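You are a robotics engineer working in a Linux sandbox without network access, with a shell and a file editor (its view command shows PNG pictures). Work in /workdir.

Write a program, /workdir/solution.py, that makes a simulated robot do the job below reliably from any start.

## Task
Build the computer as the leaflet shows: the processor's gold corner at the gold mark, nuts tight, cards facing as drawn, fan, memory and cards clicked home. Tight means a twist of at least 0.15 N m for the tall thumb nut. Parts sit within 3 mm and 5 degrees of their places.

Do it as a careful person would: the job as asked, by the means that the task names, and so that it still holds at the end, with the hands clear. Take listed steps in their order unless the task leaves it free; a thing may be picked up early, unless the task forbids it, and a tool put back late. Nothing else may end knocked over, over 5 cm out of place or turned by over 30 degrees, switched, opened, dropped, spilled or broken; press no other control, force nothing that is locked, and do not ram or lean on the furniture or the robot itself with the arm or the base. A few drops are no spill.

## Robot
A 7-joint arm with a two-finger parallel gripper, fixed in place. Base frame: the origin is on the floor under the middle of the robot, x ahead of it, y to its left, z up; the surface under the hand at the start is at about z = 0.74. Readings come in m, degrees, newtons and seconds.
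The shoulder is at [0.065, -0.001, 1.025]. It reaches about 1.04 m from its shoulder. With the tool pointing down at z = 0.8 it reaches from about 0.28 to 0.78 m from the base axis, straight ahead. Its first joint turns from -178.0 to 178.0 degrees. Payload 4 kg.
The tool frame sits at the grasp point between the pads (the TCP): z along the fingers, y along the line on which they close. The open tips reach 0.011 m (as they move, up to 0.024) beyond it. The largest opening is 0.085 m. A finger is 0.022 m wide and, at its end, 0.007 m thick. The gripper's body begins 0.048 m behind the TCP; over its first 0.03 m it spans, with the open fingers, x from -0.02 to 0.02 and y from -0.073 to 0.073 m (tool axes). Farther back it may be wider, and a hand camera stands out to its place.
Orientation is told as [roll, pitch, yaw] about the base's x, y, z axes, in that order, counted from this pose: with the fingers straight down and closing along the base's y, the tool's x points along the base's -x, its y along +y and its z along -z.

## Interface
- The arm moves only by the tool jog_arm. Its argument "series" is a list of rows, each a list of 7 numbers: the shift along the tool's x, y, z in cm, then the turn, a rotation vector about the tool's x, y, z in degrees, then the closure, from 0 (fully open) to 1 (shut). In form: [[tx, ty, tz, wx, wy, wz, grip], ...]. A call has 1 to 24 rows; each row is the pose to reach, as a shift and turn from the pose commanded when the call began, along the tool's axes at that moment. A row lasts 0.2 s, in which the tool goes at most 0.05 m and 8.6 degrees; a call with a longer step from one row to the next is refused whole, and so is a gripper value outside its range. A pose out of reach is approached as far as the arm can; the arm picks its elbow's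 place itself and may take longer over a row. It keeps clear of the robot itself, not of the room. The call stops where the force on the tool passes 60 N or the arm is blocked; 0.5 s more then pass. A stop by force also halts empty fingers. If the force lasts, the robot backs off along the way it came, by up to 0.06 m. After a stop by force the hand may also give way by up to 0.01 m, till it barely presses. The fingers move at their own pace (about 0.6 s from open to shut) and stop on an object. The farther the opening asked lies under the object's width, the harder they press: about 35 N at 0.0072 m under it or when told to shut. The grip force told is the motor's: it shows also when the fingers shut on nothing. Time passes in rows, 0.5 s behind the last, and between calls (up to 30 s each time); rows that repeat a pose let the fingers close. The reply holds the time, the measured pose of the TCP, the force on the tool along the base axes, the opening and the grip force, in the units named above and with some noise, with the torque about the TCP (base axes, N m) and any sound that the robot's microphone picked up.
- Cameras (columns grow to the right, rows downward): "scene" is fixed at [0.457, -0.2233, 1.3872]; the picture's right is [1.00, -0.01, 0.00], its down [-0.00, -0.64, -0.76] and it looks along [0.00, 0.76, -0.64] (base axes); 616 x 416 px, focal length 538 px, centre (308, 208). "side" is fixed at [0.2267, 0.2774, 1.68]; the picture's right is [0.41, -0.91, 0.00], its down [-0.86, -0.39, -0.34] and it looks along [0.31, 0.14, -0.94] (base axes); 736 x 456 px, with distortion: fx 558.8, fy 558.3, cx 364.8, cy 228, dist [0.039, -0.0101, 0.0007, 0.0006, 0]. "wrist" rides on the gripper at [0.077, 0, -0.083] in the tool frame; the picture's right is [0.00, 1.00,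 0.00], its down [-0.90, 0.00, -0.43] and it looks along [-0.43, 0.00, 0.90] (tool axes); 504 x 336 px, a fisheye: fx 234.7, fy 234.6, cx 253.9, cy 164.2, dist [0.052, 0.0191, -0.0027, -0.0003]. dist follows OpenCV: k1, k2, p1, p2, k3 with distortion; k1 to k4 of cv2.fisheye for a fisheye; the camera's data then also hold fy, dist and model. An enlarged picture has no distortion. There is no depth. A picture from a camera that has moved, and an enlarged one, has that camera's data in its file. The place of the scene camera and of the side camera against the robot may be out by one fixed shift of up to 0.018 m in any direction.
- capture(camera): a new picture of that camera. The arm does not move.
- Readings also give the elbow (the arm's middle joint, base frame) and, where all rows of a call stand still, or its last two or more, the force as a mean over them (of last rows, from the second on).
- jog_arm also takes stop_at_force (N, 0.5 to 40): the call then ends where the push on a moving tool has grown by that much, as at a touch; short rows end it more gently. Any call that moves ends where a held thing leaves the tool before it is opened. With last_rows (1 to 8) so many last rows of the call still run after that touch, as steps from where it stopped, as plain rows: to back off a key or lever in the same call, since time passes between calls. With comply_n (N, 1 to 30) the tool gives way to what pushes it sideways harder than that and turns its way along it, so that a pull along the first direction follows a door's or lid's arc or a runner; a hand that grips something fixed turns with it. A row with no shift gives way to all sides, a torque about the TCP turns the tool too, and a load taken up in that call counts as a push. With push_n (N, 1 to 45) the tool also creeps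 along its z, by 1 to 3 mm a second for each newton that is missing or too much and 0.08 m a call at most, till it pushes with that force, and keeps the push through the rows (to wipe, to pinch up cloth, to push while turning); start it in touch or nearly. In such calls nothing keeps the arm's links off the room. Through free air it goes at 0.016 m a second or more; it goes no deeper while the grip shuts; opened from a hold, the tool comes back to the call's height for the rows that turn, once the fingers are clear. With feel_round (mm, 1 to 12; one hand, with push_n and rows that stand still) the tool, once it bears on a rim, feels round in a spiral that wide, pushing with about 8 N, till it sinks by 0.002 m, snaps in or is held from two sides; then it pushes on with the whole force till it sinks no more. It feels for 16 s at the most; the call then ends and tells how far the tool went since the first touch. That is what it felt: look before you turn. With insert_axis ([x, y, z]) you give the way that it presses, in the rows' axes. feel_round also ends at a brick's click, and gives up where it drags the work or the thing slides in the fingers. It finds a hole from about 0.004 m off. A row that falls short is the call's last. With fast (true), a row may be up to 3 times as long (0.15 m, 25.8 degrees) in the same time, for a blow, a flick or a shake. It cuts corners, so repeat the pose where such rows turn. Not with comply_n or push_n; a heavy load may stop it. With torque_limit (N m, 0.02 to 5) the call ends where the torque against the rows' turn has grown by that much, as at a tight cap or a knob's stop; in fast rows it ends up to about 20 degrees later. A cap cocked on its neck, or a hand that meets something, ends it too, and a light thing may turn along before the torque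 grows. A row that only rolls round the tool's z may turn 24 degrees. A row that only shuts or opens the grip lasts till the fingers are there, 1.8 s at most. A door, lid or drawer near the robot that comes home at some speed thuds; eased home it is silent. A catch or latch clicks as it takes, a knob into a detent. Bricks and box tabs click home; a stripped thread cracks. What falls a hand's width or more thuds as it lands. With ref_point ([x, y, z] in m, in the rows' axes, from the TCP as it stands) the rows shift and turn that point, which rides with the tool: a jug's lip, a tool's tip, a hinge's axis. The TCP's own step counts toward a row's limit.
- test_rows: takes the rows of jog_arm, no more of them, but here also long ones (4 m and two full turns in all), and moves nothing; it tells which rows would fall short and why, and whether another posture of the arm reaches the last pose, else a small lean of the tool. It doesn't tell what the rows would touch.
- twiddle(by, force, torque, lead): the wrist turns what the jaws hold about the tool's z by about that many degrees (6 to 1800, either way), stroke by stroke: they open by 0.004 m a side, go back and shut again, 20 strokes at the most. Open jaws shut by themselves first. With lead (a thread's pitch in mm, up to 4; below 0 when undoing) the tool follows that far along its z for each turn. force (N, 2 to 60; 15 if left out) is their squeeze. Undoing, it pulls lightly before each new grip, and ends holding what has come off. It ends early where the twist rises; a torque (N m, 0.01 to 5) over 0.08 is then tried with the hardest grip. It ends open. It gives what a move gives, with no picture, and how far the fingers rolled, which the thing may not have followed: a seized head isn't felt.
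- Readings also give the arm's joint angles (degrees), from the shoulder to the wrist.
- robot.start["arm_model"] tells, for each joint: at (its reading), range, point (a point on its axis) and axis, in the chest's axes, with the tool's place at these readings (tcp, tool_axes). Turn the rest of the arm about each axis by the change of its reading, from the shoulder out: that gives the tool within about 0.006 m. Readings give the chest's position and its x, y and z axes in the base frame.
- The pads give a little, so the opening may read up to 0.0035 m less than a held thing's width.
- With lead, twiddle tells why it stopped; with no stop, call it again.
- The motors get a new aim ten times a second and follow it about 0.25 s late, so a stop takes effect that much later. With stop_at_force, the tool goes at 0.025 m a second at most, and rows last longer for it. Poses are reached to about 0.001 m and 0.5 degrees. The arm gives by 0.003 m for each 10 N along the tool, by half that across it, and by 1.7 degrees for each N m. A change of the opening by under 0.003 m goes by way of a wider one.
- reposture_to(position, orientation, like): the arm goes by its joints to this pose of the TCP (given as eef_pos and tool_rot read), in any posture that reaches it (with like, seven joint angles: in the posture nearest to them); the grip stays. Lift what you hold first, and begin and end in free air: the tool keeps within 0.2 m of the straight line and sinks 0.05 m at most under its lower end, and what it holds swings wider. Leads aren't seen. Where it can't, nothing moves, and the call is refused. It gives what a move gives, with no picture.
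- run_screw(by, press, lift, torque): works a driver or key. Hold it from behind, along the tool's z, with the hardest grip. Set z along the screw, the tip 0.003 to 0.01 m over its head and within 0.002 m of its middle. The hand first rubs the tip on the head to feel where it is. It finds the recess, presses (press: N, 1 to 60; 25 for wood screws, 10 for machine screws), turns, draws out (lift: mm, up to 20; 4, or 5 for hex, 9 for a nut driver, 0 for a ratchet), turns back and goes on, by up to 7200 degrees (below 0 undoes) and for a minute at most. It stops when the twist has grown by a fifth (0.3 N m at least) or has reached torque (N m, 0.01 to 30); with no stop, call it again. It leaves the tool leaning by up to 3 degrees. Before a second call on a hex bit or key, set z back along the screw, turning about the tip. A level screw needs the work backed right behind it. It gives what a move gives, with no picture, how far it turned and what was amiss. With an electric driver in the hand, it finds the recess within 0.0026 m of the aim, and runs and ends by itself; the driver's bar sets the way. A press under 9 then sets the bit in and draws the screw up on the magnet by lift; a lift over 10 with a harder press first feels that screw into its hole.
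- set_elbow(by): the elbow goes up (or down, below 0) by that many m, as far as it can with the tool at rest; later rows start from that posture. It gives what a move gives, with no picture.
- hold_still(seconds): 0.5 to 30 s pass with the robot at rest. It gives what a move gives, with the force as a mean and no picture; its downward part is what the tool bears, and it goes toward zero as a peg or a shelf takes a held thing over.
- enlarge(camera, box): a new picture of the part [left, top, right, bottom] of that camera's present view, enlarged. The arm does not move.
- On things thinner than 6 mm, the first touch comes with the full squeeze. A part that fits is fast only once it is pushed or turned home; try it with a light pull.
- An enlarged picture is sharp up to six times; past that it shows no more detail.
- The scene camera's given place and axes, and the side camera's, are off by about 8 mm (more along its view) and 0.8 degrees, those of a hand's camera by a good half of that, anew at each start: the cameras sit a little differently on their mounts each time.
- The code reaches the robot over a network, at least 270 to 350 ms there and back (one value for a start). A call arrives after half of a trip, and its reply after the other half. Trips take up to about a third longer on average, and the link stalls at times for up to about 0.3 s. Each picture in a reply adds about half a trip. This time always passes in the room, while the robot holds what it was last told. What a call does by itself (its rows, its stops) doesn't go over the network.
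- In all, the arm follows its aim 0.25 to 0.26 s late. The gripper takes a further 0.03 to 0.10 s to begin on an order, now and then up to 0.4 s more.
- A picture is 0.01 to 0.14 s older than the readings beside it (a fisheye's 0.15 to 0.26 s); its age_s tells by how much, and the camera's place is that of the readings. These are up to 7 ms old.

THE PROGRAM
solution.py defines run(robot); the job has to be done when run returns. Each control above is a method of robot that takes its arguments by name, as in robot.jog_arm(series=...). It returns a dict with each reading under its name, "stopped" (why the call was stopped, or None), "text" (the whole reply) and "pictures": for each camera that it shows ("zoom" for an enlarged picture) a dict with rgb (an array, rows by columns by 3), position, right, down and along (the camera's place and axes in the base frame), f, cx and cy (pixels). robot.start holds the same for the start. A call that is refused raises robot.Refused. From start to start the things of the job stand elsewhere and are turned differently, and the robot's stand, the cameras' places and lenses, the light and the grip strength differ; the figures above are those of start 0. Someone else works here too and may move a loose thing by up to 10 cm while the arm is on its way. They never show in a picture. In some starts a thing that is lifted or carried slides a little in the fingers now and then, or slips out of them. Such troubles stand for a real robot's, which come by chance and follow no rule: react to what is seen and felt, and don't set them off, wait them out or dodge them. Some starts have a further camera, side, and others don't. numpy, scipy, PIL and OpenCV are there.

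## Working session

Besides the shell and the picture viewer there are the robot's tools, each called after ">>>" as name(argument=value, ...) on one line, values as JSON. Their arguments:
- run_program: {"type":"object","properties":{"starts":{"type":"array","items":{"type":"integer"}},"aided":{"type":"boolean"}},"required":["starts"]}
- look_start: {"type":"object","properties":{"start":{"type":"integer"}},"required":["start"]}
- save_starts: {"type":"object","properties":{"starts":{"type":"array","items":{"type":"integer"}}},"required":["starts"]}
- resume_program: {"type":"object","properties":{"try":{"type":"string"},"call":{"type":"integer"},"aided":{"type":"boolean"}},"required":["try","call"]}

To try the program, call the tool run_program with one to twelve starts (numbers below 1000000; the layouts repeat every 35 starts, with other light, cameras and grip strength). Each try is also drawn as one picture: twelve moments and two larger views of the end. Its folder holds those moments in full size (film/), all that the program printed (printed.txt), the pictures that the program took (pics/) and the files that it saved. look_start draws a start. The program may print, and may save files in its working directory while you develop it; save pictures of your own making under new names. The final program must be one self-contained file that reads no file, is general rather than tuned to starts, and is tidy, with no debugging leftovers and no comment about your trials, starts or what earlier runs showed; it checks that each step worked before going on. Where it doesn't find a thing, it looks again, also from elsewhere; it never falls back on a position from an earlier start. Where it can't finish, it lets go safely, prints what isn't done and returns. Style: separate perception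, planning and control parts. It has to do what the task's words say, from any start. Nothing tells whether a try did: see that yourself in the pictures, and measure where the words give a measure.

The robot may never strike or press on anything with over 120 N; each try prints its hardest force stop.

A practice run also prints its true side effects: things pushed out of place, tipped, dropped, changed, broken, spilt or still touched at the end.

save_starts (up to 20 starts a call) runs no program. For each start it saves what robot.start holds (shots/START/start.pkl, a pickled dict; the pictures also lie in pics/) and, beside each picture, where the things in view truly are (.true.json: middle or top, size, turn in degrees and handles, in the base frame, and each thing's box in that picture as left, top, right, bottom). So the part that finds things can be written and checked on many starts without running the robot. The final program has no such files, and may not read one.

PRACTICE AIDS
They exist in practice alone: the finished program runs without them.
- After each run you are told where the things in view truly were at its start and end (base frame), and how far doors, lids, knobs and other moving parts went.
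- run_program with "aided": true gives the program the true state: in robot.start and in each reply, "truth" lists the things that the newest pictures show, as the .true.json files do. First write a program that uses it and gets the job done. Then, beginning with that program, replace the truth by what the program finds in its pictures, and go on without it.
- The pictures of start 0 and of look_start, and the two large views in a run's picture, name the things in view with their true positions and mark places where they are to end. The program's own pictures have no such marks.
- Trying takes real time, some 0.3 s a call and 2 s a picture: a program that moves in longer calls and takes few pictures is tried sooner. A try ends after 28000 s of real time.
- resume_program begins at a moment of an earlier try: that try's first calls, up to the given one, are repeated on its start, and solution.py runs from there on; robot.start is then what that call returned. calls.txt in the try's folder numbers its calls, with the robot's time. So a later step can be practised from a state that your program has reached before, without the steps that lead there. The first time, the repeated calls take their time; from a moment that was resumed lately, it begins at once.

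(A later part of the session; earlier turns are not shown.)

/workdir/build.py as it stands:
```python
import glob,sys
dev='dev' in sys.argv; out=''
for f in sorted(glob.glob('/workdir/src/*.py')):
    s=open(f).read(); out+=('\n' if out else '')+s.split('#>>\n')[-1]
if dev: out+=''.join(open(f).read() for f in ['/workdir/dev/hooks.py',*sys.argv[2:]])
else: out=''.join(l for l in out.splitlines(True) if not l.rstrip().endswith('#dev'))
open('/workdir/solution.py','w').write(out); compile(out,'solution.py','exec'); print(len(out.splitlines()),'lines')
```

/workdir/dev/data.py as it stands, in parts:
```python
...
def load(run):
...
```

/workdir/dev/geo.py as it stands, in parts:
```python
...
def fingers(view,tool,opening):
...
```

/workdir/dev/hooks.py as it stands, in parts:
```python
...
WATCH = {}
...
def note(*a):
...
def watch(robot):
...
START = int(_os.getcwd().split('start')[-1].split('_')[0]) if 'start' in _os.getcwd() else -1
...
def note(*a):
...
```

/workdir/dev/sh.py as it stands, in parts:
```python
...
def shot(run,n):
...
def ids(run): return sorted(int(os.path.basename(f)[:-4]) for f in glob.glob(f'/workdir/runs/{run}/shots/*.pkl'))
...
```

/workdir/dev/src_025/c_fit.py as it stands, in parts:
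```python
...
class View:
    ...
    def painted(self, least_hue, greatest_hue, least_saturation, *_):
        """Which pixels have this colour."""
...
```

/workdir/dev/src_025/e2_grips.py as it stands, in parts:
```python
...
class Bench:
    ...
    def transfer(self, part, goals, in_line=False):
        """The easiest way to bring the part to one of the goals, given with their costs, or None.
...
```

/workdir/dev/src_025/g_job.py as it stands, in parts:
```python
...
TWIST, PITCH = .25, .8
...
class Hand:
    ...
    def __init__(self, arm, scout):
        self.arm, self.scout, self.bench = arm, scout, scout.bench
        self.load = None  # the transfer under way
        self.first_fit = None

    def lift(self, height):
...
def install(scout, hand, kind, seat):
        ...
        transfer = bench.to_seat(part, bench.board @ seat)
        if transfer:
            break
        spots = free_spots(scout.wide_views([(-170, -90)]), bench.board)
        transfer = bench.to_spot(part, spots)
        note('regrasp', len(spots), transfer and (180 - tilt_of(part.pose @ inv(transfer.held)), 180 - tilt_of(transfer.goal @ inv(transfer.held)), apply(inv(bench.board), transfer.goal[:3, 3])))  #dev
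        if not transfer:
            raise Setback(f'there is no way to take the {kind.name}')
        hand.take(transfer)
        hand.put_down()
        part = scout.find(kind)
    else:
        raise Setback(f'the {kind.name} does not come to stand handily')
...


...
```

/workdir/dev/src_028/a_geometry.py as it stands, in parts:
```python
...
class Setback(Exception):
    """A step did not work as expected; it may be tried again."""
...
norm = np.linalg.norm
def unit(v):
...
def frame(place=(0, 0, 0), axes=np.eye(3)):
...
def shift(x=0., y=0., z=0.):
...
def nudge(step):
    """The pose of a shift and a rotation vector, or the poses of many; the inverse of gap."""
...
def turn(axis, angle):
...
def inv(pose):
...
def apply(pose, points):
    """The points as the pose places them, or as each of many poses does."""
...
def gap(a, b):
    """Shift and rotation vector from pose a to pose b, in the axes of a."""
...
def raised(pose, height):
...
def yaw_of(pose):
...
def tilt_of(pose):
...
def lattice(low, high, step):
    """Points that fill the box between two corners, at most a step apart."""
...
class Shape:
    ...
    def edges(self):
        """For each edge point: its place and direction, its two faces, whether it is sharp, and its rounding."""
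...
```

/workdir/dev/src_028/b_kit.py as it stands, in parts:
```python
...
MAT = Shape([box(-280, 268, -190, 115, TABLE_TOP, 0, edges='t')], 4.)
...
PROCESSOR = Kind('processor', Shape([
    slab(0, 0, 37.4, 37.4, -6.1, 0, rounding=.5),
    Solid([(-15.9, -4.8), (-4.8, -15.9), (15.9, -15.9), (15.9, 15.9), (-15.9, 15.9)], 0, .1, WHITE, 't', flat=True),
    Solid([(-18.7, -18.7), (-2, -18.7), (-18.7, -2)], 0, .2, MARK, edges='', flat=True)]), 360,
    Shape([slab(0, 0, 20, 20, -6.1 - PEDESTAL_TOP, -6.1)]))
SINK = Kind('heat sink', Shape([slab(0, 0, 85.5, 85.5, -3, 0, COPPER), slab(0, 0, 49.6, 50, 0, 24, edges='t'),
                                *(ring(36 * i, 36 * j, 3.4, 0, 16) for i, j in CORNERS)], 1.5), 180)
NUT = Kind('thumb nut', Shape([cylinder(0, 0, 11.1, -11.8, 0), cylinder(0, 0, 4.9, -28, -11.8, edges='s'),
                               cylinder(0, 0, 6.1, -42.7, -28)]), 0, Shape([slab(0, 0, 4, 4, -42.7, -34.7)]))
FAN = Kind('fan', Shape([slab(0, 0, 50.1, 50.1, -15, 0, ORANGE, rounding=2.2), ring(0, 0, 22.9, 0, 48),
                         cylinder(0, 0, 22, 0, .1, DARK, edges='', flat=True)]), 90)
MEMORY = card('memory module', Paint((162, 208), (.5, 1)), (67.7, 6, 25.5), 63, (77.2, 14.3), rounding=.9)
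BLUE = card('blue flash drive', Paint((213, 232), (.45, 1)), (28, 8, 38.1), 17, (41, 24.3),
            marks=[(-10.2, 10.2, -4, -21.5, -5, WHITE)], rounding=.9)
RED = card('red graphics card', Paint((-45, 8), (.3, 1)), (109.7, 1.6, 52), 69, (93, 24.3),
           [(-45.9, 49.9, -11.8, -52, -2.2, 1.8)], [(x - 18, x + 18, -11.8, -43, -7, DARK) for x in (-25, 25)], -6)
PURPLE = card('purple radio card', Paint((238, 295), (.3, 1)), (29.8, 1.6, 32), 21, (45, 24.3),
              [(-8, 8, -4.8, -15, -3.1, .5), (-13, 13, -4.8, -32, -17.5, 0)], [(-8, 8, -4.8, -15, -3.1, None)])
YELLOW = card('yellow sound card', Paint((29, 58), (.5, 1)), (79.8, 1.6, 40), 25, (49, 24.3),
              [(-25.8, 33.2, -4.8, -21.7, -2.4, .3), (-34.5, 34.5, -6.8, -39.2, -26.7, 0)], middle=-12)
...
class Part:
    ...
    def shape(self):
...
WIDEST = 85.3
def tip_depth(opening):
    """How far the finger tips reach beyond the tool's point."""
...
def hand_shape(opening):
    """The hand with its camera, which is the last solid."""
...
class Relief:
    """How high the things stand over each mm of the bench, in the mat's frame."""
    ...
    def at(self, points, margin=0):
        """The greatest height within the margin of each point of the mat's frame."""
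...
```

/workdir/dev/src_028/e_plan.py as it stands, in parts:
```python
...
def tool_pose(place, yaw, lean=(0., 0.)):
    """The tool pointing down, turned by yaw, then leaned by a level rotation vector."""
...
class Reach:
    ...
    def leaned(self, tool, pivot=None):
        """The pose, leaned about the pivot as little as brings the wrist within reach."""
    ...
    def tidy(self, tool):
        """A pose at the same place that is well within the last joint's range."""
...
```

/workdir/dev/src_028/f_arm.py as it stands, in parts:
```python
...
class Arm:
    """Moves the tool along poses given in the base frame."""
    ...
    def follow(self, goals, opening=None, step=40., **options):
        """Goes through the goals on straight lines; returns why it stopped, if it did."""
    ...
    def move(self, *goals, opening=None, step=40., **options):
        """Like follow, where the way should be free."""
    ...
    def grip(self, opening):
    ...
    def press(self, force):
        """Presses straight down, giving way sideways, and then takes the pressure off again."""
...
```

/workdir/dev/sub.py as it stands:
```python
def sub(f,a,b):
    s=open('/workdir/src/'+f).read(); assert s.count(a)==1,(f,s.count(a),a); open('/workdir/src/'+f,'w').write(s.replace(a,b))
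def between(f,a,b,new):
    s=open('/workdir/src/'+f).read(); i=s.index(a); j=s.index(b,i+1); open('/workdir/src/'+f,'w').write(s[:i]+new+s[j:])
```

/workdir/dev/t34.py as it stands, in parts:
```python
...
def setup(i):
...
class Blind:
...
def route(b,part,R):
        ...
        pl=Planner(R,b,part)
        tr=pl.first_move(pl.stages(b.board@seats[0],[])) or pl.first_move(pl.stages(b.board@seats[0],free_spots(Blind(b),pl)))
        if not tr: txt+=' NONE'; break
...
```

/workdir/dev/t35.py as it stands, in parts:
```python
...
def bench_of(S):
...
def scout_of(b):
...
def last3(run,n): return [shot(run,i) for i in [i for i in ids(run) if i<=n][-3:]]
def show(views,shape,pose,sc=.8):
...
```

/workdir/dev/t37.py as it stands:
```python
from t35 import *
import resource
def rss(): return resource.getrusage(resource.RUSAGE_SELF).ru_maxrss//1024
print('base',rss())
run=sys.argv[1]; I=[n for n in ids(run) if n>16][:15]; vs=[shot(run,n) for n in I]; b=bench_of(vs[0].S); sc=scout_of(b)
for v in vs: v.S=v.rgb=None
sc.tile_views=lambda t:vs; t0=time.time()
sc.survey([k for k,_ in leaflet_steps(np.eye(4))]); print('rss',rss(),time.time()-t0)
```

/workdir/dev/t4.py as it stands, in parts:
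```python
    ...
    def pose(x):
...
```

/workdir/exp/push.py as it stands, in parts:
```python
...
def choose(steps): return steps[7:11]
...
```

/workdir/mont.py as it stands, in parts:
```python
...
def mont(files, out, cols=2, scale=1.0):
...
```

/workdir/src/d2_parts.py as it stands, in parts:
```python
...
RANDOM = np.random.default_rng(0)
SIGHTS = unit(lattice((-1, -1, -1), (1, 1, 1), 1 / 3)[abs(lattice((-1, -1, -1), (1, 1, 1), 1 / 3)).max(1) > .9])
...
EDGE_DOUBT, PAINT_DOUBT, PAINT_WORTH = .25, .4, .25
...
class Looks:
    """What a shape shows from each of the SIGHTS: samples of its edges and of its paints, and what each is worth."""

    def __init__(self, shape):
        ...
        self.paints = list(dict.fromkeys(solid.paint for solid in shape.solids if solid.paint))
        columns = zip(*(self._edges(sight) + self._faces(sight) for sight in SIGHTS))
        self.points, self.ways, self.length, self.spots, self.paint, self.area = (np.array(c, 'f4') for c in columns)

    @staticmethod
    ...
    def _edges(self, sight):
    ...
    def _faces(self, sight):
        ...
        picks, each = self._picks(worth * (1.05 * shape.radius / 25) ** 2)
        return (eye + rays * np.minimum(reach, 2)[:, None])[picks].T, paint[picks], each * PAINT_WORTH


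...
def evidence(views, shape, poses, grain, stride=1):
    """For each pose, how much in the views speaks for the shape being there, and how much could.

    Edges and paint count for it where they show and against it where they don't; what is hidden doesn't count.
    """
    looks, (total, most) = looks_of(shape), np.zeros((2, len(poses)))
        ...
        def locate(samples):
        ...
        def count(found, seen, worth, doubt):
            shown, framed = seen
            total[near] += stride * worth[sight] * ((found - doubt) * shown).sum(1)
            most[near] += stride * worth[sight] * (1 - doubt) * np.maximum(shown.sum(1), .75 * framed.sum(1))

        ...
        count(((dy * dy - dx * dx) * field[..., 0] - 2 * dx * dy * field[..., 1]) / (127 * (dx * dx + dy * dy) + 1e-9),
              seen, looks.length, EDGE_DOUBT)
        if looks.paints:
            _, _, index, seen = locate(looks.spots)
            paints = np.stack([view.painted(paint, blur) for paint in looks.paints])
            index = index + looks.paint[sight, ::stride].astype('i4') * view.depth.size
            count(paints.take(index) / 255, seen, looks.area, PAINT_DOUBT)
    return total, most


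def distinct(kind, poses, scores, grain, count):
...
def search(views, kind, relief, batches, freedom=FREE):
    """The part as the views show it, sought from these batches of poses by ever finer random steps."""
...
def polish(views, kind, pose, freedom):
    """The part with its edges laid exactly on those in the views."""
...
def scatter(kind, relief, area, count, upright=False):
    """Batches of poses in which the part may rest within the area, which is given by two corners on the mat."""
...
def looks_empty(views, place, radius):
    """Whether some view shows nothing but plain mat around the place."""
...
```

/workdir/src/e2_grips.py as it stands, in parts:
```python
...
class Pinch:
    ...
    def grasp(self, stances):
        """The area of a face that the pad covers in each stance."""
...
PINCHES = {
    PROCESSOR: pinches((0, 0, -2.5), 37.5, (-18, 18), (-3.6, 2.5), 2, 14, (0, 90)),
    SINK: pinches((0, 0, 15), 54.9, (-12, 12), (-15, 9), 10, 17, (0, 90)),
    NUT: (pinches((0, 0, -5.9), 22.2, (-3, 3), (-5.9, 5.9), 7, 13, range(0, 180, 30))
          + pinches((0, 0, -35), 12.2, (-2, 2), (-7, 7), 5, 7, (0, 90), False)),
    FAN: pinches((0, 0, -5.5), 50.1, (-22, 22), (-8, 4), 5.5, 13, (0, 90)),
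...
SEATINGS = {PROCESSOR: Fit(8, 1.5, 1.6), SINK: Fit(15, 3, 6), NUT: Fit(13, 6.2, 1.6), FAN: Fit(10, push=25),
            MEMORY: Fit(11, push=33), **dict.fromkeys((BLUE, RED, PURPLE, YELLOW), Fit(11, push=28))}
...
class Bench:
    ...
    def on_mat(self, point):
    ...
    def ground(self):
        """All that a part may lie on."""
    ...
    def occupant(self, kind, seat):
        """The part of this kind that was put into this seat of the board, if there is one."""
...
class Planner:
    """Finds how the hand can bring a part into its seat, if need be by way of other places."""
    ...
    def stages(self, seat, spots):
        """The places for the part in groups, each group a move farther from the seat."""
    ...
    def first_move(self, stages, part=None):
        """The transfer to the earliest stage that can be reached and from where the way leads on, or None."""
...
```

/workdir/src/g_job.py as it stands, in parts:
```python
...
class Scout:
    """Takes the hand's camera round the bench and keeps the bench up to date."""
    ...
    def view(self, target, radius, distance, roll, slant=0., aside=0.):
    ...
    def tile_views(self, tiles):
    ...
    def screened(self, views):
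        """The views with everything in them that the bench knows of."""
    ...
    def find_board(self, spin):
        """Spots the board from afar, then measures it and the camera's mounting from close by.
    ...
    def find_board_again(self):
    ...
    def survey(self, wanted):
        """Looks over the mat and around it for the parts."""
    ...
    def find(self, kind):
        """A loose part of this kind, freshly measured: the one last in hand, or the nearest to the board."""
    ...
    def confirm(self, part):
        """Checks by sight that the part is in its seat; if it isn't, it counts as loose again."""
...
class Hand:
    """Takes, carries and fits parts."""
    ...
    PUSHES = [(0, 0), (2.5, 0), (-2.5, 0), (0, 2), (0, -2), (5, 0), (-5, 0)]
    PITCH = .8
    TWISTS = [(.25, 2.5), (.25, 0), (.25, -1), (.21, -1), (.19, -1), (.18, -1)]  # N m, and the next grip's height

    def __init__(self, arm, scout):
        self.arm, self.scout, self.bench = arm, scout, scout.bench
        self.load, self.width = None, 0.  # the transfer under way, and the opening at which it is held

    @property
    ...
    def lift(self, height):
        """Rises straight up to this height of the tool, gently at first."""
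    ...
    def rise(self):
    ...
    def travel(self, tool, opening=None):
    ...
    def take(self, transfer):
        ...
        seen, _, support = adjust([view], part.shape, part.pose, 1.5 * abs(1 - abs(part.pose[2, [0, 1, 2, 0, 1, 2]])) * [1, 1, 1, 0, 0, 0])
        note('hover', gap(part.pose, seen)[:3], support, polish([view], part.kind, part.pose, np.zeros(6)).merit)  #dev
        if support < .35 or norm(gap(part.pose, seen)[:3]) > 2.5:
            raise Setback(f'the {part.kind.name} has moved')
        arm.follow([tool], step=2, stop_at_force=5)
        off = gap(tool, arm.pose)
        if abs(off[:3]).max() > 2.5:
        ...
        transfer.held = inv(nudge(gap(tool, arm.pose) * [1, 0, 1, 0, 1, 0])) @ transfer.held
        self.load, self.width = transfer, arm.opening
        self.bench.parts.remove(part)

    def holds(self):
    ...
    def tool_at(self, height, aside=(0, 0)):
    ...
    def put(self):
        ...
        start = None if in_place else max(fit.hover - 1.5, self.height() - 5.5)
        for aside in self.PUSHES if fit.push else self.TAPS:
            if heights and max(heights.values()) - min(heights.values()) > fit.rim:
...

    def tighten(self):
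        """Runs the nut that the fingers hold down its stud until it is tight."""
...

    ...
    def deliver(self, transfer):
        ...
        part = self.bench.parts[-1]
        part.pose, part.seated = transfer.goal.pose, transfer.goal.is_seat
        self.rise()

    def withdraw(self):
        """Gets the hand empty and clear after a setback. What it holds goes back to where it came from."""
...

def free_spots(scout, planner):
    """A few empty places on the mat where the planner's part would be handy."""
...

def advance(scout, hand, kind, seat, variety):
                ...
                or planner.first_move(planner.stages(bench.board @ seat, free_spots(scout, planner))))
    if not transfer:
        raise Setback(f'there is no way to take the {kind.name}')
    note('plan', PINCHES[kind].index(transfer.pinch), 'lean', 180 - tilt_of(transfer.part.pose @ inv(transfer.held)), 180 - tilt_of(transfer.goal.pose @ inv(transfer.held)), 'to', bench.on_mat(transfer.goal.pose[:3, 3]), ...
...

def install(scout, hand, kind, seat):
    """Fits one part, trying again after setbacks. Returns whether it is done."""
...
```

View /workdir/v/a.png

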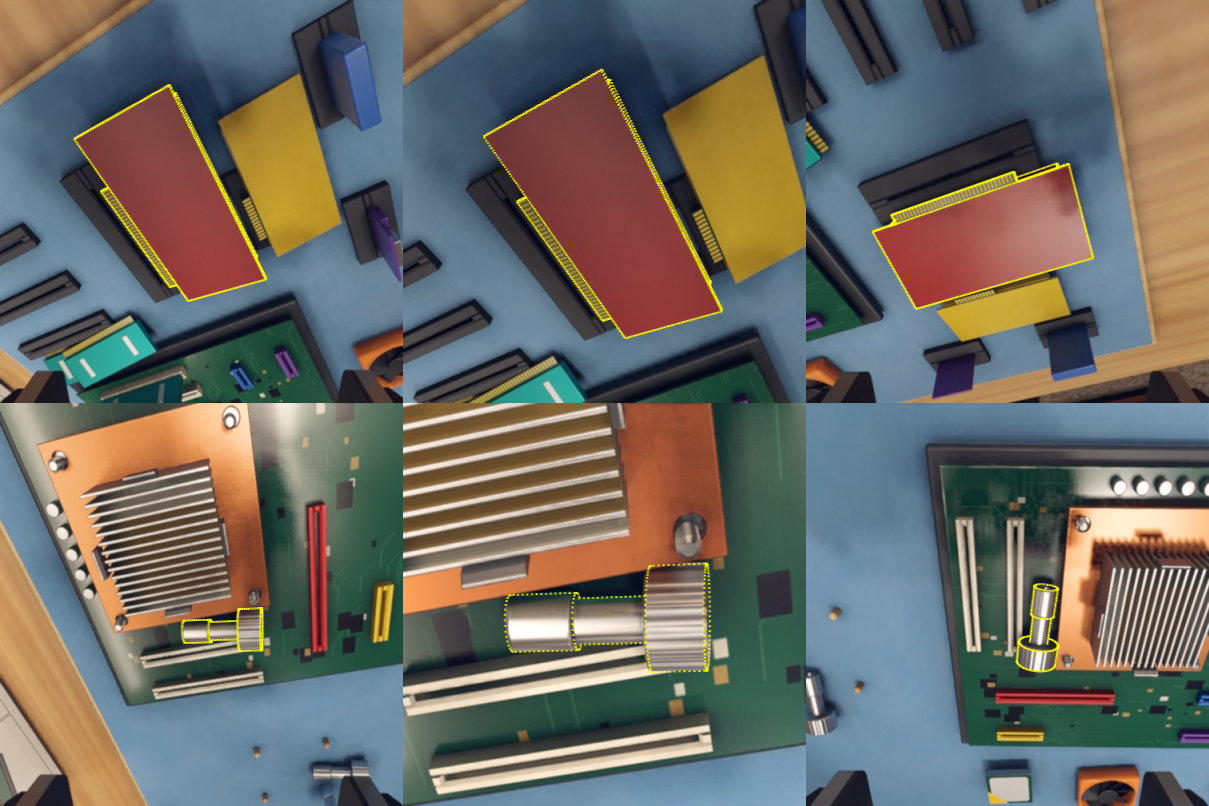

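```bash
cd /workdir/dev; python - <<'E'
from sub import *
s=open('/workdir/src/e2_grips.py').read()
s+='''
    def shove(self):
        """Where the shut fingers begin and end a push that brings the part more into the open, or None."""
        part, relief, hand = self.part, self.relief, hand_shape(0).skin
        alone, steps, options = Relief(self.bench.mat, [part]), np.arange(0, 41, 4), []
        for heading in yaw_of(self.bench.board) + np.arange(0, 360, 15):
            way = turn('z', heading)[:3, 0]
            slides = frame(steps[:, None] * way)
            room = relief.room(slides @ part.pose, part.shape.skin, 0)
            slides = slides[np.logical_and.accumulate(room > min(room[0], 0) - 2.5)]
            there = apply(inv(relief.mat) @ slides[-1] @ part.pose, part.shape.skin)
            if len(slides) < 4 or relief.at(there.mean(0)) < min(0, relief.at(self.bench.on_mat(part.middle))):
                continue
            behind = part.middle + (((apply(part.pose, part.shape.skin) - part.middle) @ way).min() - 14) * way
            for yaw in heading + np.arange(0, 360, 90):
                stroke = np.r_[slides, slides[-1:] @ shift(*4 * way)] @ tool_pose(behind, yaw)
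                stroke = raised(stroke, 1.5 - relief.room(stroke, hand, 2).min())
                bite = -alone.room(stroke[:4], hand, 0).min()
                if bite > 2 and all(map(self.can_work_at, stroke[[0, -1]])):
                    cost = relief.at(there, 15).mean() - len(slides) / 2 - min(bite, 6) + self.variety * RANDOM.random() / 3
                    options.append((cost, stroke[0], stroke[-1]))
        return min(options, key=lambda option: option[0])[1:] if options else None
'''
open('/workdir/src/e2_grips.py','w').write(s)

between('g_job.py','''        note('hover',''','''        arm.follow([tool], step=2''','''        note('hover', gap(part.pose, seen)[:3], support, polish([view], part.kind, part.pose, np.zeros(6)).merit)  #dev
        in_sight = len(view.edges(part.shape, part.pose, 15)[0]) > 30
        if in_sight and (support < .35 or norm(gap(part.pose, seen)[:3]) > 2.5):
            raise Setback(f'the {part.kind.name} has moved')
''')
sub('g_job.py','''        self.load, self.width = transfer, arm.opening
''','''        self.load, self.width, self.squeeze = transfer, arm.opening, arm.reply['gripper_force']
''')
sub('g_job.py','''        self.load, self.width = None, 0.  # the transfer under way, and the opening at which it is held
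''','''        self.load = None  # the transfer under way
        self.width = self.squeeze = 0.  # the opening and the force with which its part is held
''')
between('g_job.py','''        for aside in self.PUSHES if fit.push else self.TAPS:''','''    def tighten(self):''','''        fingers_bear = -self.bench.relief().room(self.tool_at(0)[None], hand_shape(round(self.width)).skin, 0)[0]
        for aside in self.PUSHES if fit.push else self.TAPS:
            if heights and max(heights.values()) - min(heights.values()) > fit.rim:
                aside = min(heights, key=heights.get)
            heights[aside] = height = self.tap(aside, start)
            if height > fit.hover + 16 or not self.holds():
                break
            if fit.push:
                arm.press(min(fit.push, self.squeeze - 2))
                if 'snap' in arm.sounds or self.height() < height - 2:
                    return
            elif height < max(fit.caught, fingers_bear + .8, max(heights.values()) - fit.rim):
                return
            start = max(fit.hover - 2, max(heights.values()) + 3)
            if not self.comes_up(start - self.height()) and fit.push:
                return
        raise Setback(f'the {load.part.kind.name} does not go into its place')

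    def press_home(self, part):
        """Presses the part, which stands in its seat, down with the shut finger tips."""
        arm = self.arm
        tip = [-11 * np.clip(arm.aim[2, 0] / .07, -1, 1), 0, tip_depth(0)]
        on_top = shift(*apply(part.pose, part.kind.foot * [1, 1, 0]) - apply(arm.aim, tip)) @ arm.aim
        arm.move(raised(arm.aim, on_top[2, 3] + 12 - arm.aim[2, 3]), step=4)
        arm.move(raised(on_top, 12), opening=0, step=4)
        arm.grip(0)
        arm.follow([raised(on_top, -3)], step=.5, stop_at_force=3.5)
        note('touch', gap(on_top, arm.pose))  #dev
        arm.press(self.HOME_PUSH)

    def shove(self, part, start, end):
        """Pushes the part along with the shut fingers."""
        arm = self.arm
        if self.travel(start, 0):
            raise Setback(f'the hand met something beside the {part.kind.name}')
        arm.follow([end], step=2, stop_at_force=8)
        part.pose = shift(*(arm.pose - start)[:2, 3]) @ part.pose
        arm.follow([shift(*3 * unit((start - end)[:3, 3])) @ arm.aim], step=2)
        self.rise()

''')
sub('g_job.py','''    PITCH = .8
''','''    HOME_PUSH, PITCH = 42, .8
''')
sub('g_job.py','''        part.pose, part.seated = transfer.goal.pose, transfer.goal.is_seat
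''','''        part.pose, part.seated = transfer.goal.pose, transfer.goal.is_seat
        if transfer.goal.fit.push and 'snap' not in self.arm.sounds:
            self.press_home(part)
''')
between('g_job.py','''    if not transfer:
        raise Setback(f'there is no way''','''def install(''','''    if transfer:
        note('plan', PINCHES[kind].index(transfer.pinch), 'lean', 180 - tilt_of(transfer.part.pose @ inv(transfer.held)), 180 - tilt_of(transfer.goal.pose @ inv(transfer.held)), 'to', bench.on_mat(transfer.goal.pose[:3, 3]), tilt_of(transfer.goal.pose), 'area', transfer.pinch.grasp(inv(transfer.held)[None])[0])  #dev
        hand.deliver(transfer)
        return
    if stroke := planner.shove():
        note('shove', bench.on_mat(stroke[0][:3, 3]), bench.on_mat(stroke[1][:3, 3]))  #dev
        hand.shove(planner.part, *stroke)
    raise Setback(f'the fingers have no room at the {kind.name}')


''')
E
cat > t49.py <<'E'
from t34 import *
for i in map(int,sys.argv[1:]):
    b,part,R=setup(i); t0=time.time(); pl=Planner(R,b,part,0); s=pl.shove(); print(i,b.on_mat(part.middle),time.time()-t0,s and [apply(inv(b.mat),apply(x,[0,0,24.3])) for x in s])
    if s:
        d=(s[1]-s[0])[:3,3]; part.pose=shift(*(d-6*unit(d)))@part.pose; print(route(b,part,R))
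E
python t49.py 42 51 40 3 7
```

```text
42 [195.  -58.3] 0.28354978561401367 [array([126. , -58.3,   1.5]), array([170. , -58.3,   1.5])]
red  t81 | p1 31>60 a48 256,39 t90 | p0 55>35 a459 seat 3.9s
51 [-52.   15.1] 0.18604540824890137 [array([-32.5, -18.6,  38.5]), array([-54.5,  19.5,  38.5])]
thum t82 | p0 37>45 a44 -162,-161 t0 | p0 0>0 a85 seat 2.1s
40 [207.  -61.4] 0.24112224578857422 [array([134.2, -61.4,  18.9]), array([178.2, -61.4,  18.9])]
red  t82 | p1 33>55 a54 164,-23 t90 | p0 55>35 a460 seat 1.8s
3 [ 213.  -127.2] 0.26486968994140625 [array([ 184.9, -127.2,    2. ]), array([ 228.9, -127.2,    2. ])]
blue t82 | p1 17>65 a148 256,65 t0 | p0 0>0 a442 seat 1.3s
7 [  6.  -11.4] 0.15978693962097168 [array([ 6. , 28.8, 24.4]), array([  6. , -15.2,  24.4])]
fan t5 | p1 5>0 a156 seat 0.2s
```

```bash
cd /workdir/dev; python - <<'E'
from sub import *
s=open('/workdir/src/g_job.py').read()
i=s.index('def free_spots(scout, planner):')
s=s[:i]+'''class Builder:
    """Fits the parts one by one, and tries again after setbacks."""

    def __init__(self, scout, hand):
        self.scout, self.hand, self.bench, self.troubled = scout, hand, scout.bench, False

    def free_spots(self, planner):
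        """A few empty places on the mat where the planner's part would be handy."""
        bench, radius = self.bench, min(planner.part.shape.radius + 5, 36)
        low, high = MAT.corners.min(0)[:2] + radius, MAT.corners.max(0)[:2] - radius
        places = lattice((*low, 0), (*high, 0), 15)
        places = places[planner.relief.at(places, int(radius)) == 0]
        room = sum(planner.relief.at(places, margin) <= 0 for margin in (30, 45, 60, 75))
        places = apply(bench.mat, places)
        places = places[np.argsort(abs(norm((places - planner.reach.shoulder)[:, :2], axis=1) - 500) / 60 - room)]
        views, spots = self.scout.tile_views([bench.on_mat(places[0])]) if len(places) else [], []
        for place in places:
            if all(norm(place - spot) > 40 for spot in spots) and looks_empty(views, place, radius):
                spots.append(place)
        note('spots', [bench.on_mat(s) for s in spots[:3]])  #dev
        return spots[:3]

    def advance(self, kind, seat, variety):
        """Brings a part of this kind one move nearer to the seat."""
        bench, hand = self.bench, self.hand
        planner = Planner(hand.arm.reach, bench, self.scout.find(kind), variety)
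        transfer = (planner.first_move(planner.stages(bench.board @ seat, []))
                    or planner.first_move(planner.stages(bench.board @ seat, self.free_spots(planner))))
        if not transfer:
            if stroke := planner.shove():
                note('shove', bench.on_mat(stroke[0][:3, 3]), bench.on_mat(stroke[1][:3, 3]))  #dev
                hand.shove(planner.part, *stroke)
            raise Setback(f'the fingers have no room at the {kind.name}')
        note('plan', PINCHES[kind].index(transfer.pinch), 'lean', 180 - tilt_of(transfer.part.pose @ inv(transfer.held)), 180 - tilt_of(transfer.goal.pose @ inv(transfer.held)), 'to', bench.on_mat(transfer.goal.pose[:3, 3]), tilt_of(transfer.goal.pose), 'area', transfer.pinch.grasp(inv(transfer.held)[None])[0])  #dev
        hand.deliver(transfer)

    def install(self, kind, seat):
        """Sees to it that a part of this kind is in the seat. Returns whether it is."""
        note('==', kind.name)  #dev
        setbacks = 0
        for _ in range(24):
            try:
                if part := self.bench.occupant(kind, seat):
                    self.scout.confirm(part)
                    return True
                self.advance(kind, seat, 10. * setbacks)
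            except Setback as setback:
                print(f'Setback with the {kind.name}: {setback}.')
                note('SETBACK', setback)  #dev
                setbacks, self.troubled = setbacks + 1, True
                with suppress(Setback):
                    self.hand.withdraw()
                    if setbacks % 2 == 0:
                        self.scout.find_board_again()
                if setbacks == 9:
                    break
        if WATCH.get('go on'): note('FAILED', kind.name); return True  #dev
        return False

    def build(self, steps):
        """Takes the steps in order and, after any setback, checks the clicked parts again. Returns those not done."""
        for done, step in enumerate(steps):
            if not self.install(*step):
                return steps[done:]
        return [(kind, seat) for kind, seat in steps
                if self.troubled and SEATINGS[kind].push and not self.install(kind, seat)]


def run(robot):
    robot = watch(robot)  #dev
    arm = Arm(robot)
    scout = Scout(robot, arm)
    WATCH.update(scout=scout, arm=arm)  #dev
    for spin in (0, 20, 40, 10, 30):
        try:
            steps = leaflet_steps(scout.find_board(spin))
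            scout.survey([kind for kind, _ in steps])
            break
        except Setback as setback:
            print(f'Setback while looking round: {setback}.')
    else:
        print('Nothing is done: the board could not be made out.')
        return
    builder = Builder(scout, Hand(arm, scout))
    WATCH.update(hand=builder.hand)  #dev
    steps = choose(steps)  #dev
    left = builder.build(steps)
    WATCH['save']()  #dev
    print('Not done: ' + ', '.join(kind.name for kind, _ in left) if left else 'The computer is built.')
'''
open('/workdir/src/g_job.py','w').write(s)
s=open('t34.py').read().replace("free_spots(Blind(b),pl)","Builder(Blind(b),None).free_spots(pl)"); open('t34.py','w').write(s)
s=open('t37.py').read().replace("sc.tile_views=lambda t:vs;","sc.tile_views=lambda t:vs; sc.measure=lambda g:print('  doubtful',g.kind.name);"); open('t37.py','w').write(s)
E
grep -n "free_spots" t4*.py | cut -c1-60; (python t37.py 028_start173 | grep -v "memory\|card\|drive" > /tmp/a.txt &  python t37.py 028_start143 | grep -v "memory\|card\|drive" > /tmp/b.txt; wait); cat /tmp/a.txt /tmp/b.txt; grep "survey heat\|measure heat" ../runs/028_start173/log.txt | head -4
```

```text
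t43.py:2:b,part,R=setup(44); pl=Planner(R,b,part); spots=fre
base 96
survey processor [ -80.9 -140.9] 0.599086937237521 1.2074182697257333e-06
survey heat sink [-332.    -5.5] 0.5624915181938146 150.98905781903863
survey fan [   8.7 -140.1] 0.5156816578961704 2.2588727439225506e-06
survey thumb nut [-210.4  -34.9] 0.47369159366062874 8.537736462515939e-07
survey thumb nut [-245.1  -42.2] 0.5033243644561173 0.3364509907387645
survey thumb nut [-284.5   46.4] 0.600945095069135 0.13910616527281708
survey thumb nut [-195.9   82. ] 0.4595312841915086 8.537736462515939e-07
rss 242 59.3835813999176
base 96
survey processor [ -74.7 -150. ] 0.6687670155937536 1.7075472925031877e-06
survey heat sink [-200. -135.] 0.6292181540713908 8.537736462515939e-07
survey fan [  15.3 -153. ] 0.49658910638698783 0.0
survey thumb nut [-201.8  -35. ] 0.579288348187842 1.2074182697257333e-06
survey thumb nut [-271.8   13. ] 0.5673026884354966 8.537736462515939e-07
survey thumb nut [-217.8   46.2] 0.5122917327276251 1.2074182697257333e-06
survey thumb nut [-378.   -80.9] 0.25700397605680136 79.63411812642507
  doubtful thumb nut
rss 240 55.35339403152466
[47 95s] survey heat sink [-320.7   -0.5] 0.60 161.57
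[80 198s] measure heat sink 0.65 [  0.5   8.5 -18.7] 175.79 -32.30
[86 211s] measure heat sink 0.56 [-1.8 -0.8  1.9] 174.38 -30.41
[99 237s] measure heat sink 0.63 [-0.2 -1.3 -2.4] 177.97 -32.85
```

```bash
cd /workdir/dev; cat > t50.py <<'E'
from t35 import *
vs=last3('028_start173',80); b=bench_of(vs[0].S); b.parts=[p for p in b.parts if p.kind is not SINK]; sc=scout_of(b); vs=sc.screened(vs)
t=[t for t in vs[0].S['truth'] if 'sink' in t['name']][0]; print(t, apply(inv(b.mat),1000*np.array(t['centre'])))
G=b.ground(); c=1000*np.array(t['centre']); area=b.on_mat(c)+[[-20],[20]]; ims=[]
for k in range(3):
    t0=time.time(); g=search(vs,SINK,G,scatter(SINK,G,area,10000)); print(g.merit,tilt_of(g.pose),g.middle-c,time.time()-t0, evidence(vs,SINK.shape,g.pose[None],1.5))
    if k==0: ims+=show(vs,SINK.shape,g.pose)
P=shift(*c)@nudge(RANDOM.normal(size=(5000,6))*[2,2,2,8,8,0])@turn('z',t['yaw']+RANDOM.normal(size=5000)*2)@shift(*-SINK.shape.middle)
g=search(vs,SINK,G,[P],np.array([1,1,1,.999,.999,1])); print(g.merit,tilt_of(g.pose),g.middle-c,evidence(vs,SINK.shape,g.pose[None],1.5)); ims+=show(vs,SINK.shape,g.pose)
mont(ims,'/workdir/v/a.png',3,1)
E
python t50.py
```

```text
{'name': 'heat sink', 'centre': [0.205, 0.66, 0.761], 'size': [0.086, 0.086, 0.031], 'yaw': -149.0, 'tilt': 7, 'foot_top_z': [0.74, 0.783]} [-326.2  -67.3    9.9]
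0.5901865856983333 176.71023988053324 [45.1 54.5 -6.2] 1.4937400817871094 (array([1518.8]), array([2573.3]))
0.5849541494278717 173.64500618443986 [34.7 53.3 -7.1] 0.43861985206604004 (array([1523.4]), array([2604.3]))
0.5848204608508651 177.38660202670556 [36.3 59.3 -1.1] 0.44115686416625977 (array([1517.5]), array([2594.8]))
0.6802365028287458 6.554432789832368 [ 0.6 -0.5 -1.5] (array([948.3]), array([1394.1]))
```

View /workdir/v/a.png

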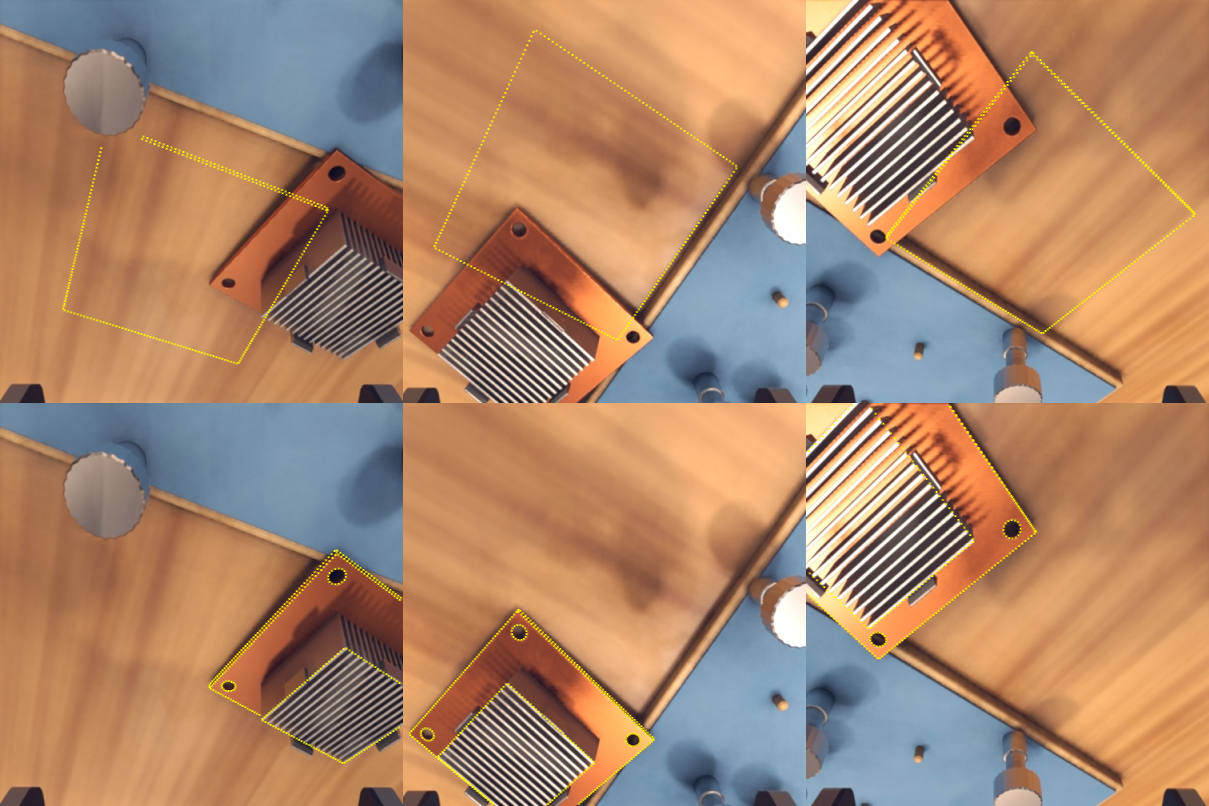

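```bash
cd /workdir/dev; python - <<'E'
from sub import *
sub('d2_parts.py','''    """What a shape shows from each of the SIGHTS: samples of its edges and of its paints, and what each is worth."""
''','''    """What a shape shows from each of the SIGHTS: samples of its edges, its paints and its surroundings."""
''')
sub('d2_parts.py','''        columns = zip(*(self._edges(sight) + self._faces(sight) for sight in SIGHTS))
        self.points, self.ways, self.length, self.spots, self.paint, self.area = (np.array(c, 'f4') for c in columns)
''','''        self.points, self.ways, self.length = (np.array(c, 'f4') for c in zip(*map(self._edges, SIGHTS)))
        self.spots, self.paint, self.area, self.around = (np.array(c, 'f4') for c in zip(*map(self._faces, SIGHTS)))
        self.paint = self.paint.astype('i4')
        self.main_paint = np.array([np.bincount(paint).argmax() for paint in self.paint], 'i4')
''')
sub('d2_parts.py','''        return (eye + rays * np.minimum(reach, 2)[:, None])[picks].T, paint[picks], each * PAINT_WORTH
''','''        outwards = turn('z', np.arange(0, 360, 15))[:, 0, :2] @ across
        around = shape.corners[(shape.corners @ outwards.T).argmax(0)] + 10 * outwards
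        return (eye + rays * np.minimum(reach, 2)[:, None])[picks].T, paint[picks], each * PAINT_WORTH, around.T
''')
sub('d2_parts.py','''    Edges and paint count for it where they show and against it where they don't; what is hidden doesn't count.
''','''    Edges and paint count for it where they show and against it where they don't.
    What is hidden doesn't count, and neither does a paint that shows all round the shape too.
''')
sub('d2_parts.py','''            total[near] += stride * worth[sight] * ((found - doubt) * shown).sum(1)
            most[near] += stride * worth[sight] * (1 - doubt)''','''            total[near] += stride * worth * ((found - doubt) * shown).sum(1)
            most[near] += stride * worth * (1 - doubt)''')
sub('d2_parts.py','seen, looks.length, EDGE_DOUBT)','seen, looks.length[sight], EDGE_DOUBT)')
between('d2_parts.py','''            _, _, index, seen = locate(looks.spots)''','''    return total, most''','''            paints = np.stack([view.painted(paint, blur) for paint in looks.paints])
            common = paints.take(locate(looks.around)[2] + looks.main_paint[sight, None] * view.depth.size).mean(1) / 255
            _, _, index, seen = locate(looks.spots)
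            count(paints.take(index + looks.paint[sight, ::stride] * view.depth.size) / 255,
                  seen, looks.area[sight] * np.maximum(1 - 1.5 * common, 0), PAINT_DOUBT)
''')
E
python t50.py; cat t30.py; cat drops.py | head -30
```

```text
{'name': 'heat sink', 'centre': [0.205, 0.66, 0.761], 'size': [0.086, 0.086, 0.031], 'yaw': -149.0, 'tilt': 7, 'foot_top_z': [0.74, 0.783]} [-326.2  -67.3    9.9]
0.6856000561085155 6.563271802524005 [ 0.6 -0.5 -1.5] 1.4909732341766357 (array([672.2]), array([980.5]))
0.6849976085284603 6.559816643704478 [ 0.6 -0.5 -1.5] 0.46460986137390137 (array([671.6]), array([980.4]))
0.684982797140969 6.559240007159605 [ 0.6 -0.5 -1.5] 0.4729878902435303 (array([671.6]), array([980.4]))
0.685619546396046 6.559581136442191 [ 0.6 -0.5 -1.4] (array([672.2]), array([980.5]))
from drops import *
from multiprocessing import Pool
D=drops(); D.sort(key=lambda d:d[1].name)
def known(run,v):
    B=v.S['board']; first=shot(run,[n for n in ids(run) if n>28][0]).S
    st=[Thing(KINDS[k].stand,P) for k,P,s,h in first['parts'] if k in KINDS and KINDS[k].stand and tilt_of(P)<5]
    parts=[Part(KINDS[k],P) for k,P,s,h in v.S['parts'] if k in KINDS]
    return B,[Thing(MAT,B),Thing(BOARD,B)],[Thing(FITTINGS,B),*st],parts
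def one(i):
    run,k,ns,c=D[i]; vs=[shot(run,n) for n in ns]; B,floors,fix,parts=known(run,vs[0]); t0=time.time()
    vs=[v.screened(floors,-.5).screened([Thing(SOCKETS,B),*fix],1).screened(parts,2.5) for v in vs]
    rel=Relief(B,floors+fix+parts); xy=apply(inv(B),c)[:2]; t1=time.time()
    rng=np.random.default_rng(i); o=rng.uniform(-15,15,2)
    w=search(vs[::2],k,scatter(k,rel,(xy+o-90,xy+o+90),60000)); t2=time.time()
    p=search(vs[1::2],k,scatter(k,rel,(xy+o/2-20,xy+o/2+20),10000)); t3=time.time()
    t=truth_of(vs[3],c); tc=1000*np.array(t['centre']); cen=lambda p:(lambda q:(q.min(0)+q.max(0))/2)(apply(p.pose,k.shape.corners))
    txt=f"{i} {k.name[:4]} wide {w.merit:.2f} d{norm(w.middle-p.middle):.1f} t{tilt_of(w.pose):.0f} | {p.merit:.2f} {p.middle-tc} t{tilt_of(p.pose):.0f}/{t['tilt']} | {t1-t0:.1f} {t2-t1:.1f} {t3-t2:.1f}"
    im=draw(vs[3],k.shape,p.pose,220/504); cv2.putText(im,f"{i}",(3,14),0,.5,(0,0,255),2)
    return txt,im
if __name__=='__main__':
    I=[int(a) for a in sys.argv[1:]] or range(len(D))
    with Pool(2) as P: R=P.map(one,I)
    for t,_ in R: print(t)
    mont([r[1] for r in R[:35]],'/workdir/v/a.png',7,1)
    if len(R)>35: mont([r[1] for r in R[35:]],'/workdir/v/b.png',7,1)
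from sh import *
def drops(pattern='025_*'):
    out=[]
    for f in sorted(glob.glob(f'/workdir/runs/{pattern}/log.txt')):
        run=f.split('/')[-2]
        for m in re.finditer(r'\] DROP (.*?) \| ([\d ]+) \| (\S+) (\S+) (\S+) \|',open(f).read()):
            out.append((run,KINDS[m[1]],[int(x) for x in m[2].split()],np.array([float(x) for x in m.groups()[2:]])))
    return out
def truth_of(v,c): return min(v.S['truth'],key=lambda t:np.linalg.norm(1000*np.array(t['centre'])-c))
if __name__=='__main__':
    D=drops(); D.sort(key=lambda d:d[1].name); ims=[]
    for run,k,ns,c in D:
        v=shot(run,ns[3]); t=truth_of(v,c); im=cv2.resize(v.rgb[...,::-1],(220,220),interpolation=cv2.INTER_AREA)
        cv2.putText(im,f"{len(ims)} t{t['tilt']} z{c[2]-751:.0f}",(3,14),0,.5,(0,0,255),2); ims.append(im)
    mont(ims[:35],'/workdir/v/a.png',7,1); mont(ims[35:],'/workdir/v/b.png',7,1); print(len(D))
```

```bash
cd /workdir/dev; sed -i 's/search(vs\[::2\],k,/search(vs[::2],k,rel,/; s/search(vs\[1::2\],k,/search(vs[1::2],k,rel,/; s/scatter(k,rel,(xy+o-90,xy+o+90)/scatter(k,rel,np.array((xy+o-90,xy+o+90))/' t30.py; cat > t51.py <<'E'
from t35 import *
from multiprocessing import Pool
def one(run):
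    L=open(f'/workdir/runs/{run}/log.txt').read(); n1=int(re.search(r'\[(\d+) \d+s\] survey',L)[1])
    I=[n for n in ids(run) if n<=n1][-15:]; vs=[shot(run,n) for n in I]; b=bench_of(vs[0].S); sc=scout_of(b); T={}
    for v in vs:
        for t in v.S['truth'] or (): T[(t['name'],tuple(np.round(t['centre'],2)))]=t
        v.S=v.rgb=None
    out=[]
    def note(*a):
        _,name,xy,m,tilt=a; C=[(norm(b.on_mat(1000*np.array(t['centre']))-xy),t['tilt']) for t in T.values() if name in t['name']]; d,tt=min(C) if C else (99,0)
        out.append(f"{name[:3]} {m:.2f}"+(f"!! d{d:.0f} t{tilt:.0f}/{tt}" if d>5 or abs(tt-tilt)>8 else ''))
    g_job.note=note; sc.tile_views=lambda t:vs; sc.measure=lambda g:None
    sc.survey([k for k,_ in leaflet_steps(np.eye(4))]); return run[-3:]+' '+' '.join(out)
if __name__=='__main__':
    with Pool(2,maxtasksperchild=1) as P:
        for r in P.imap(one,[os.path.basename(r) for r in sorted(glob.glob('/workdir/runs/'+sys.argv[1]))]): print(r,flush=True)
E
timeout 570 python t51.py '028_*'
```

```text
140 pro 0.58 hea 0.61 fan 0.41 mem 0.62 mem 0.61 mem 0.69 mem 0.65 red 0.73 blu 0.61 yel 0.56 pur 0.39 thu 0.56 thu 0.58 thu 0.44 thu 0.35
143 pro 0.67 hea 0.62 fan 0.49 mem 0.71 mem 0.70 mem 0.69 mem 0.73 red 0.78 blu 0.65 yel 0.64 pur 0.54 thu 0.58 thu 0.57 thu 0.51 thu 0.21!! d114 t93/0
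145 pro 0.76 hea 0.65 fan 0.50 mem 0.70 mem 0.68 mem 0.69 mem 0.65 red 0.76 blu 0.69 yel 0.64 pur 0.64 thu 0.54 thu 0.55 thu 0.48 thu 0.53
147 pro 0.76 hea 0.71 fan 0.50 mem 0.69 mem 0.64 mem 0.62 mem 0.61 red 0.75 blu 0.70 yel 0.67 pur 0.63 thu 0.58 thu 0.54 thu 0.54 thu 0.53
151 pro 0.71 hea 0.66 fan 0.51 mem 0.72 mem 0.64 mem 0.64 mem 0.66 red 0.76 blu 0.71 yel 0.67 pur 0.61 thu 0.61 thu 0.52 thu 0.61 thu 0.66
156 pro 0.67 hea 0.65 fan 0.49 mem 0.70 mem 0.69 mem 0.66 mem 0.67 red 0.73 blu 0.67 yel 0.55 pur 0.62 thu 0.56 thu 0.59 thu 0.48 thu 0.56
163 pro 0.71 hea 0.62 fan 0.49 mem 0.73 mem 0.63 mem 0.63 mem 0.65 red 0.76 blu 0.70 yel 0.67 pur 0.59 thu 0.58 thu 0.54 thu 0.52 thu 0.50
164 pro 0.68 hea 0.68 fan 0.44 mem 0.66 mem 0.57 mem 0.62 mem 0.58 red 0.75 blu 0.68 yel 0.64 pur 0.60 thu 0.57 thu 0.55 thu 0.54 thu 0.65
166 pro 0.62 hea 0.65 fan 0.49 mem 0.63 mem 0.60 mem 0.62 mem 0.64 red 0.75 blu 0.65 yel 0.56 pur 0.53 thu 0.57 thu 0.56 thu 0.52 thu 0.34
167 pro 0.72 hea 0.62 fan 0.47 mem 0.68 mem 0.65 mem 0.64 mem 0.67 red 0.75 blu 0.67 yel 0.64 pur 0.57 thu 0.53 thu 0.54 thu 0.56 thu 0.47
169 pro 0.70 hea 0.68 fan 0.50 mem 0.67 mem 0.63 mem 0.66 mem 0.68 red 0.76 blu 0.72 yel 0.60 pur 0.62 thu 0.62 thu 0.51 thu 0.56 thu 0.67
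173 pro 0.68 hea 0.56 fan 0.50 mem 0.62 mem 0.64 mem 0.64 mem 0.61 red 0.74 blu 0.65 yel 0.58 pur 0.53 thu 0.50 thu 0.54 thu 0.64 thu 0.52
```

```bash
cd /workdir/dev; timeout 570 python t30.py > /tmp/t30.txt; awk '{d=substr($5,2)+0; if (d>4 || $4<0.35 || $8<0.4) print}' /tmp/t30.txt; python - <<'E'
import re
for l in open('/tmp/t30.txt'):
    m=re.search(r'\| (\S+) \[(.*?)\] t(\d+)/(\d+)',l); v=[float(x) for x in m[2].split()]; a,b=int(m[3]),int(m[4])
    if max(map(abs,v))>3.5 or min(abs(a-b),abs(180-a-b))>5: print('X',l.strip())
E
```

```text
27 memo wide 0.67 d46.2 t90 | 0.71 [-0.3  0.   0.9] t71/71 | 0.2 1.4 1.1
30 memo wide 0.62 d102.2 t67 | 0.55 [ 0.4  0.4 -0.1] t34/34 | 0.3 1.3 1.2
45 thum wide 0.59 d80.3 t179 | 0.50 [-0.8 -1.2 -0. ] t85/85 | 0.3 1.0 0.8
51 thum wide 0.28 d1.7 t86 | 0.44 [ 0.8  0.3 -0.1] t82/83 | 0.4 1.0 0.8
```

```bash
cd /workdir; cat > exp/mix.py <<'E'

WATCH['go on'] = True
LIMIT = 1100
PLAN = {143: (0, 1, 6, 11, 12, 13, 14), 156: (14, 13, 12, 11, 7, 8), 163: (7, 8, 9, 10, 11, 13), 173: (0, 1, 2), 
        174: (11, 12, 13), 175: (11, 12, 13), 176: (11, 12, 13), 177: (11, 13, 14),
        178: (0, 1, 2), 179: (0, 1, 3), 180: (0, 1, 6, 7, 8), 181: (0, 1, 7, 12, 14)}
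def choose(steps): return [steps[i] for i in PLAN[START]]
DROPS = {174: {RED: (None, 9)}, 175: {RED: (None, 16), YELLOW: (None, 12)}, 176: {RED: (None, 25), BLUE: (None, 20)}, 177: {RED: (None, 12), PURPLE: (None, 14)},
         178: {NUT: ((-53, 20), 45)}, 179: {NUT: ((53, 30), 40), PROCESSOR: ((-20, -10), 35)}, 180: {FAN: ((-60, 10), 60), MEMORY: ((-55, 30), 45)}, 181: {BLUE: ((55, 20), 60), SINK: ((-20, -20), 45)}}
def practice(hand):
    arm, kind = hand.arm, hand.load.part.kind
    if START in (143, 156) and kind is not MEMORY: hand.squeeze = 8 if kind is FAN else 11
    if kind in DROPS.get(START, {}):
        xy, h = DROPS[START].pop(kind)
        if xy is None: hand.lift(arm.aim[2, 3] + h)
        else:
            low = apply(hand.carried, kind.shape.corners)[:, 2].min(); mid = apply(hand.carried, kind.shape.middle)
            to = apply(hand.bench.board, [*xy, h]); hand.travel(arm.reach.leaned(arm.reach.tidy(shift(*(to - mid)[:2], to[2] - low) @ arm.aim)))
        note('PRACTICE DROP', kind.name); hand.let_go(); hand.bench.parts[-1].merit = 0.; arm.grip(WIDEST if xy is None else hand.width + 20)
        raise Setback('practice drop')
E
python build.py dev exp/mix.py
```

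```text
1869 lines
```

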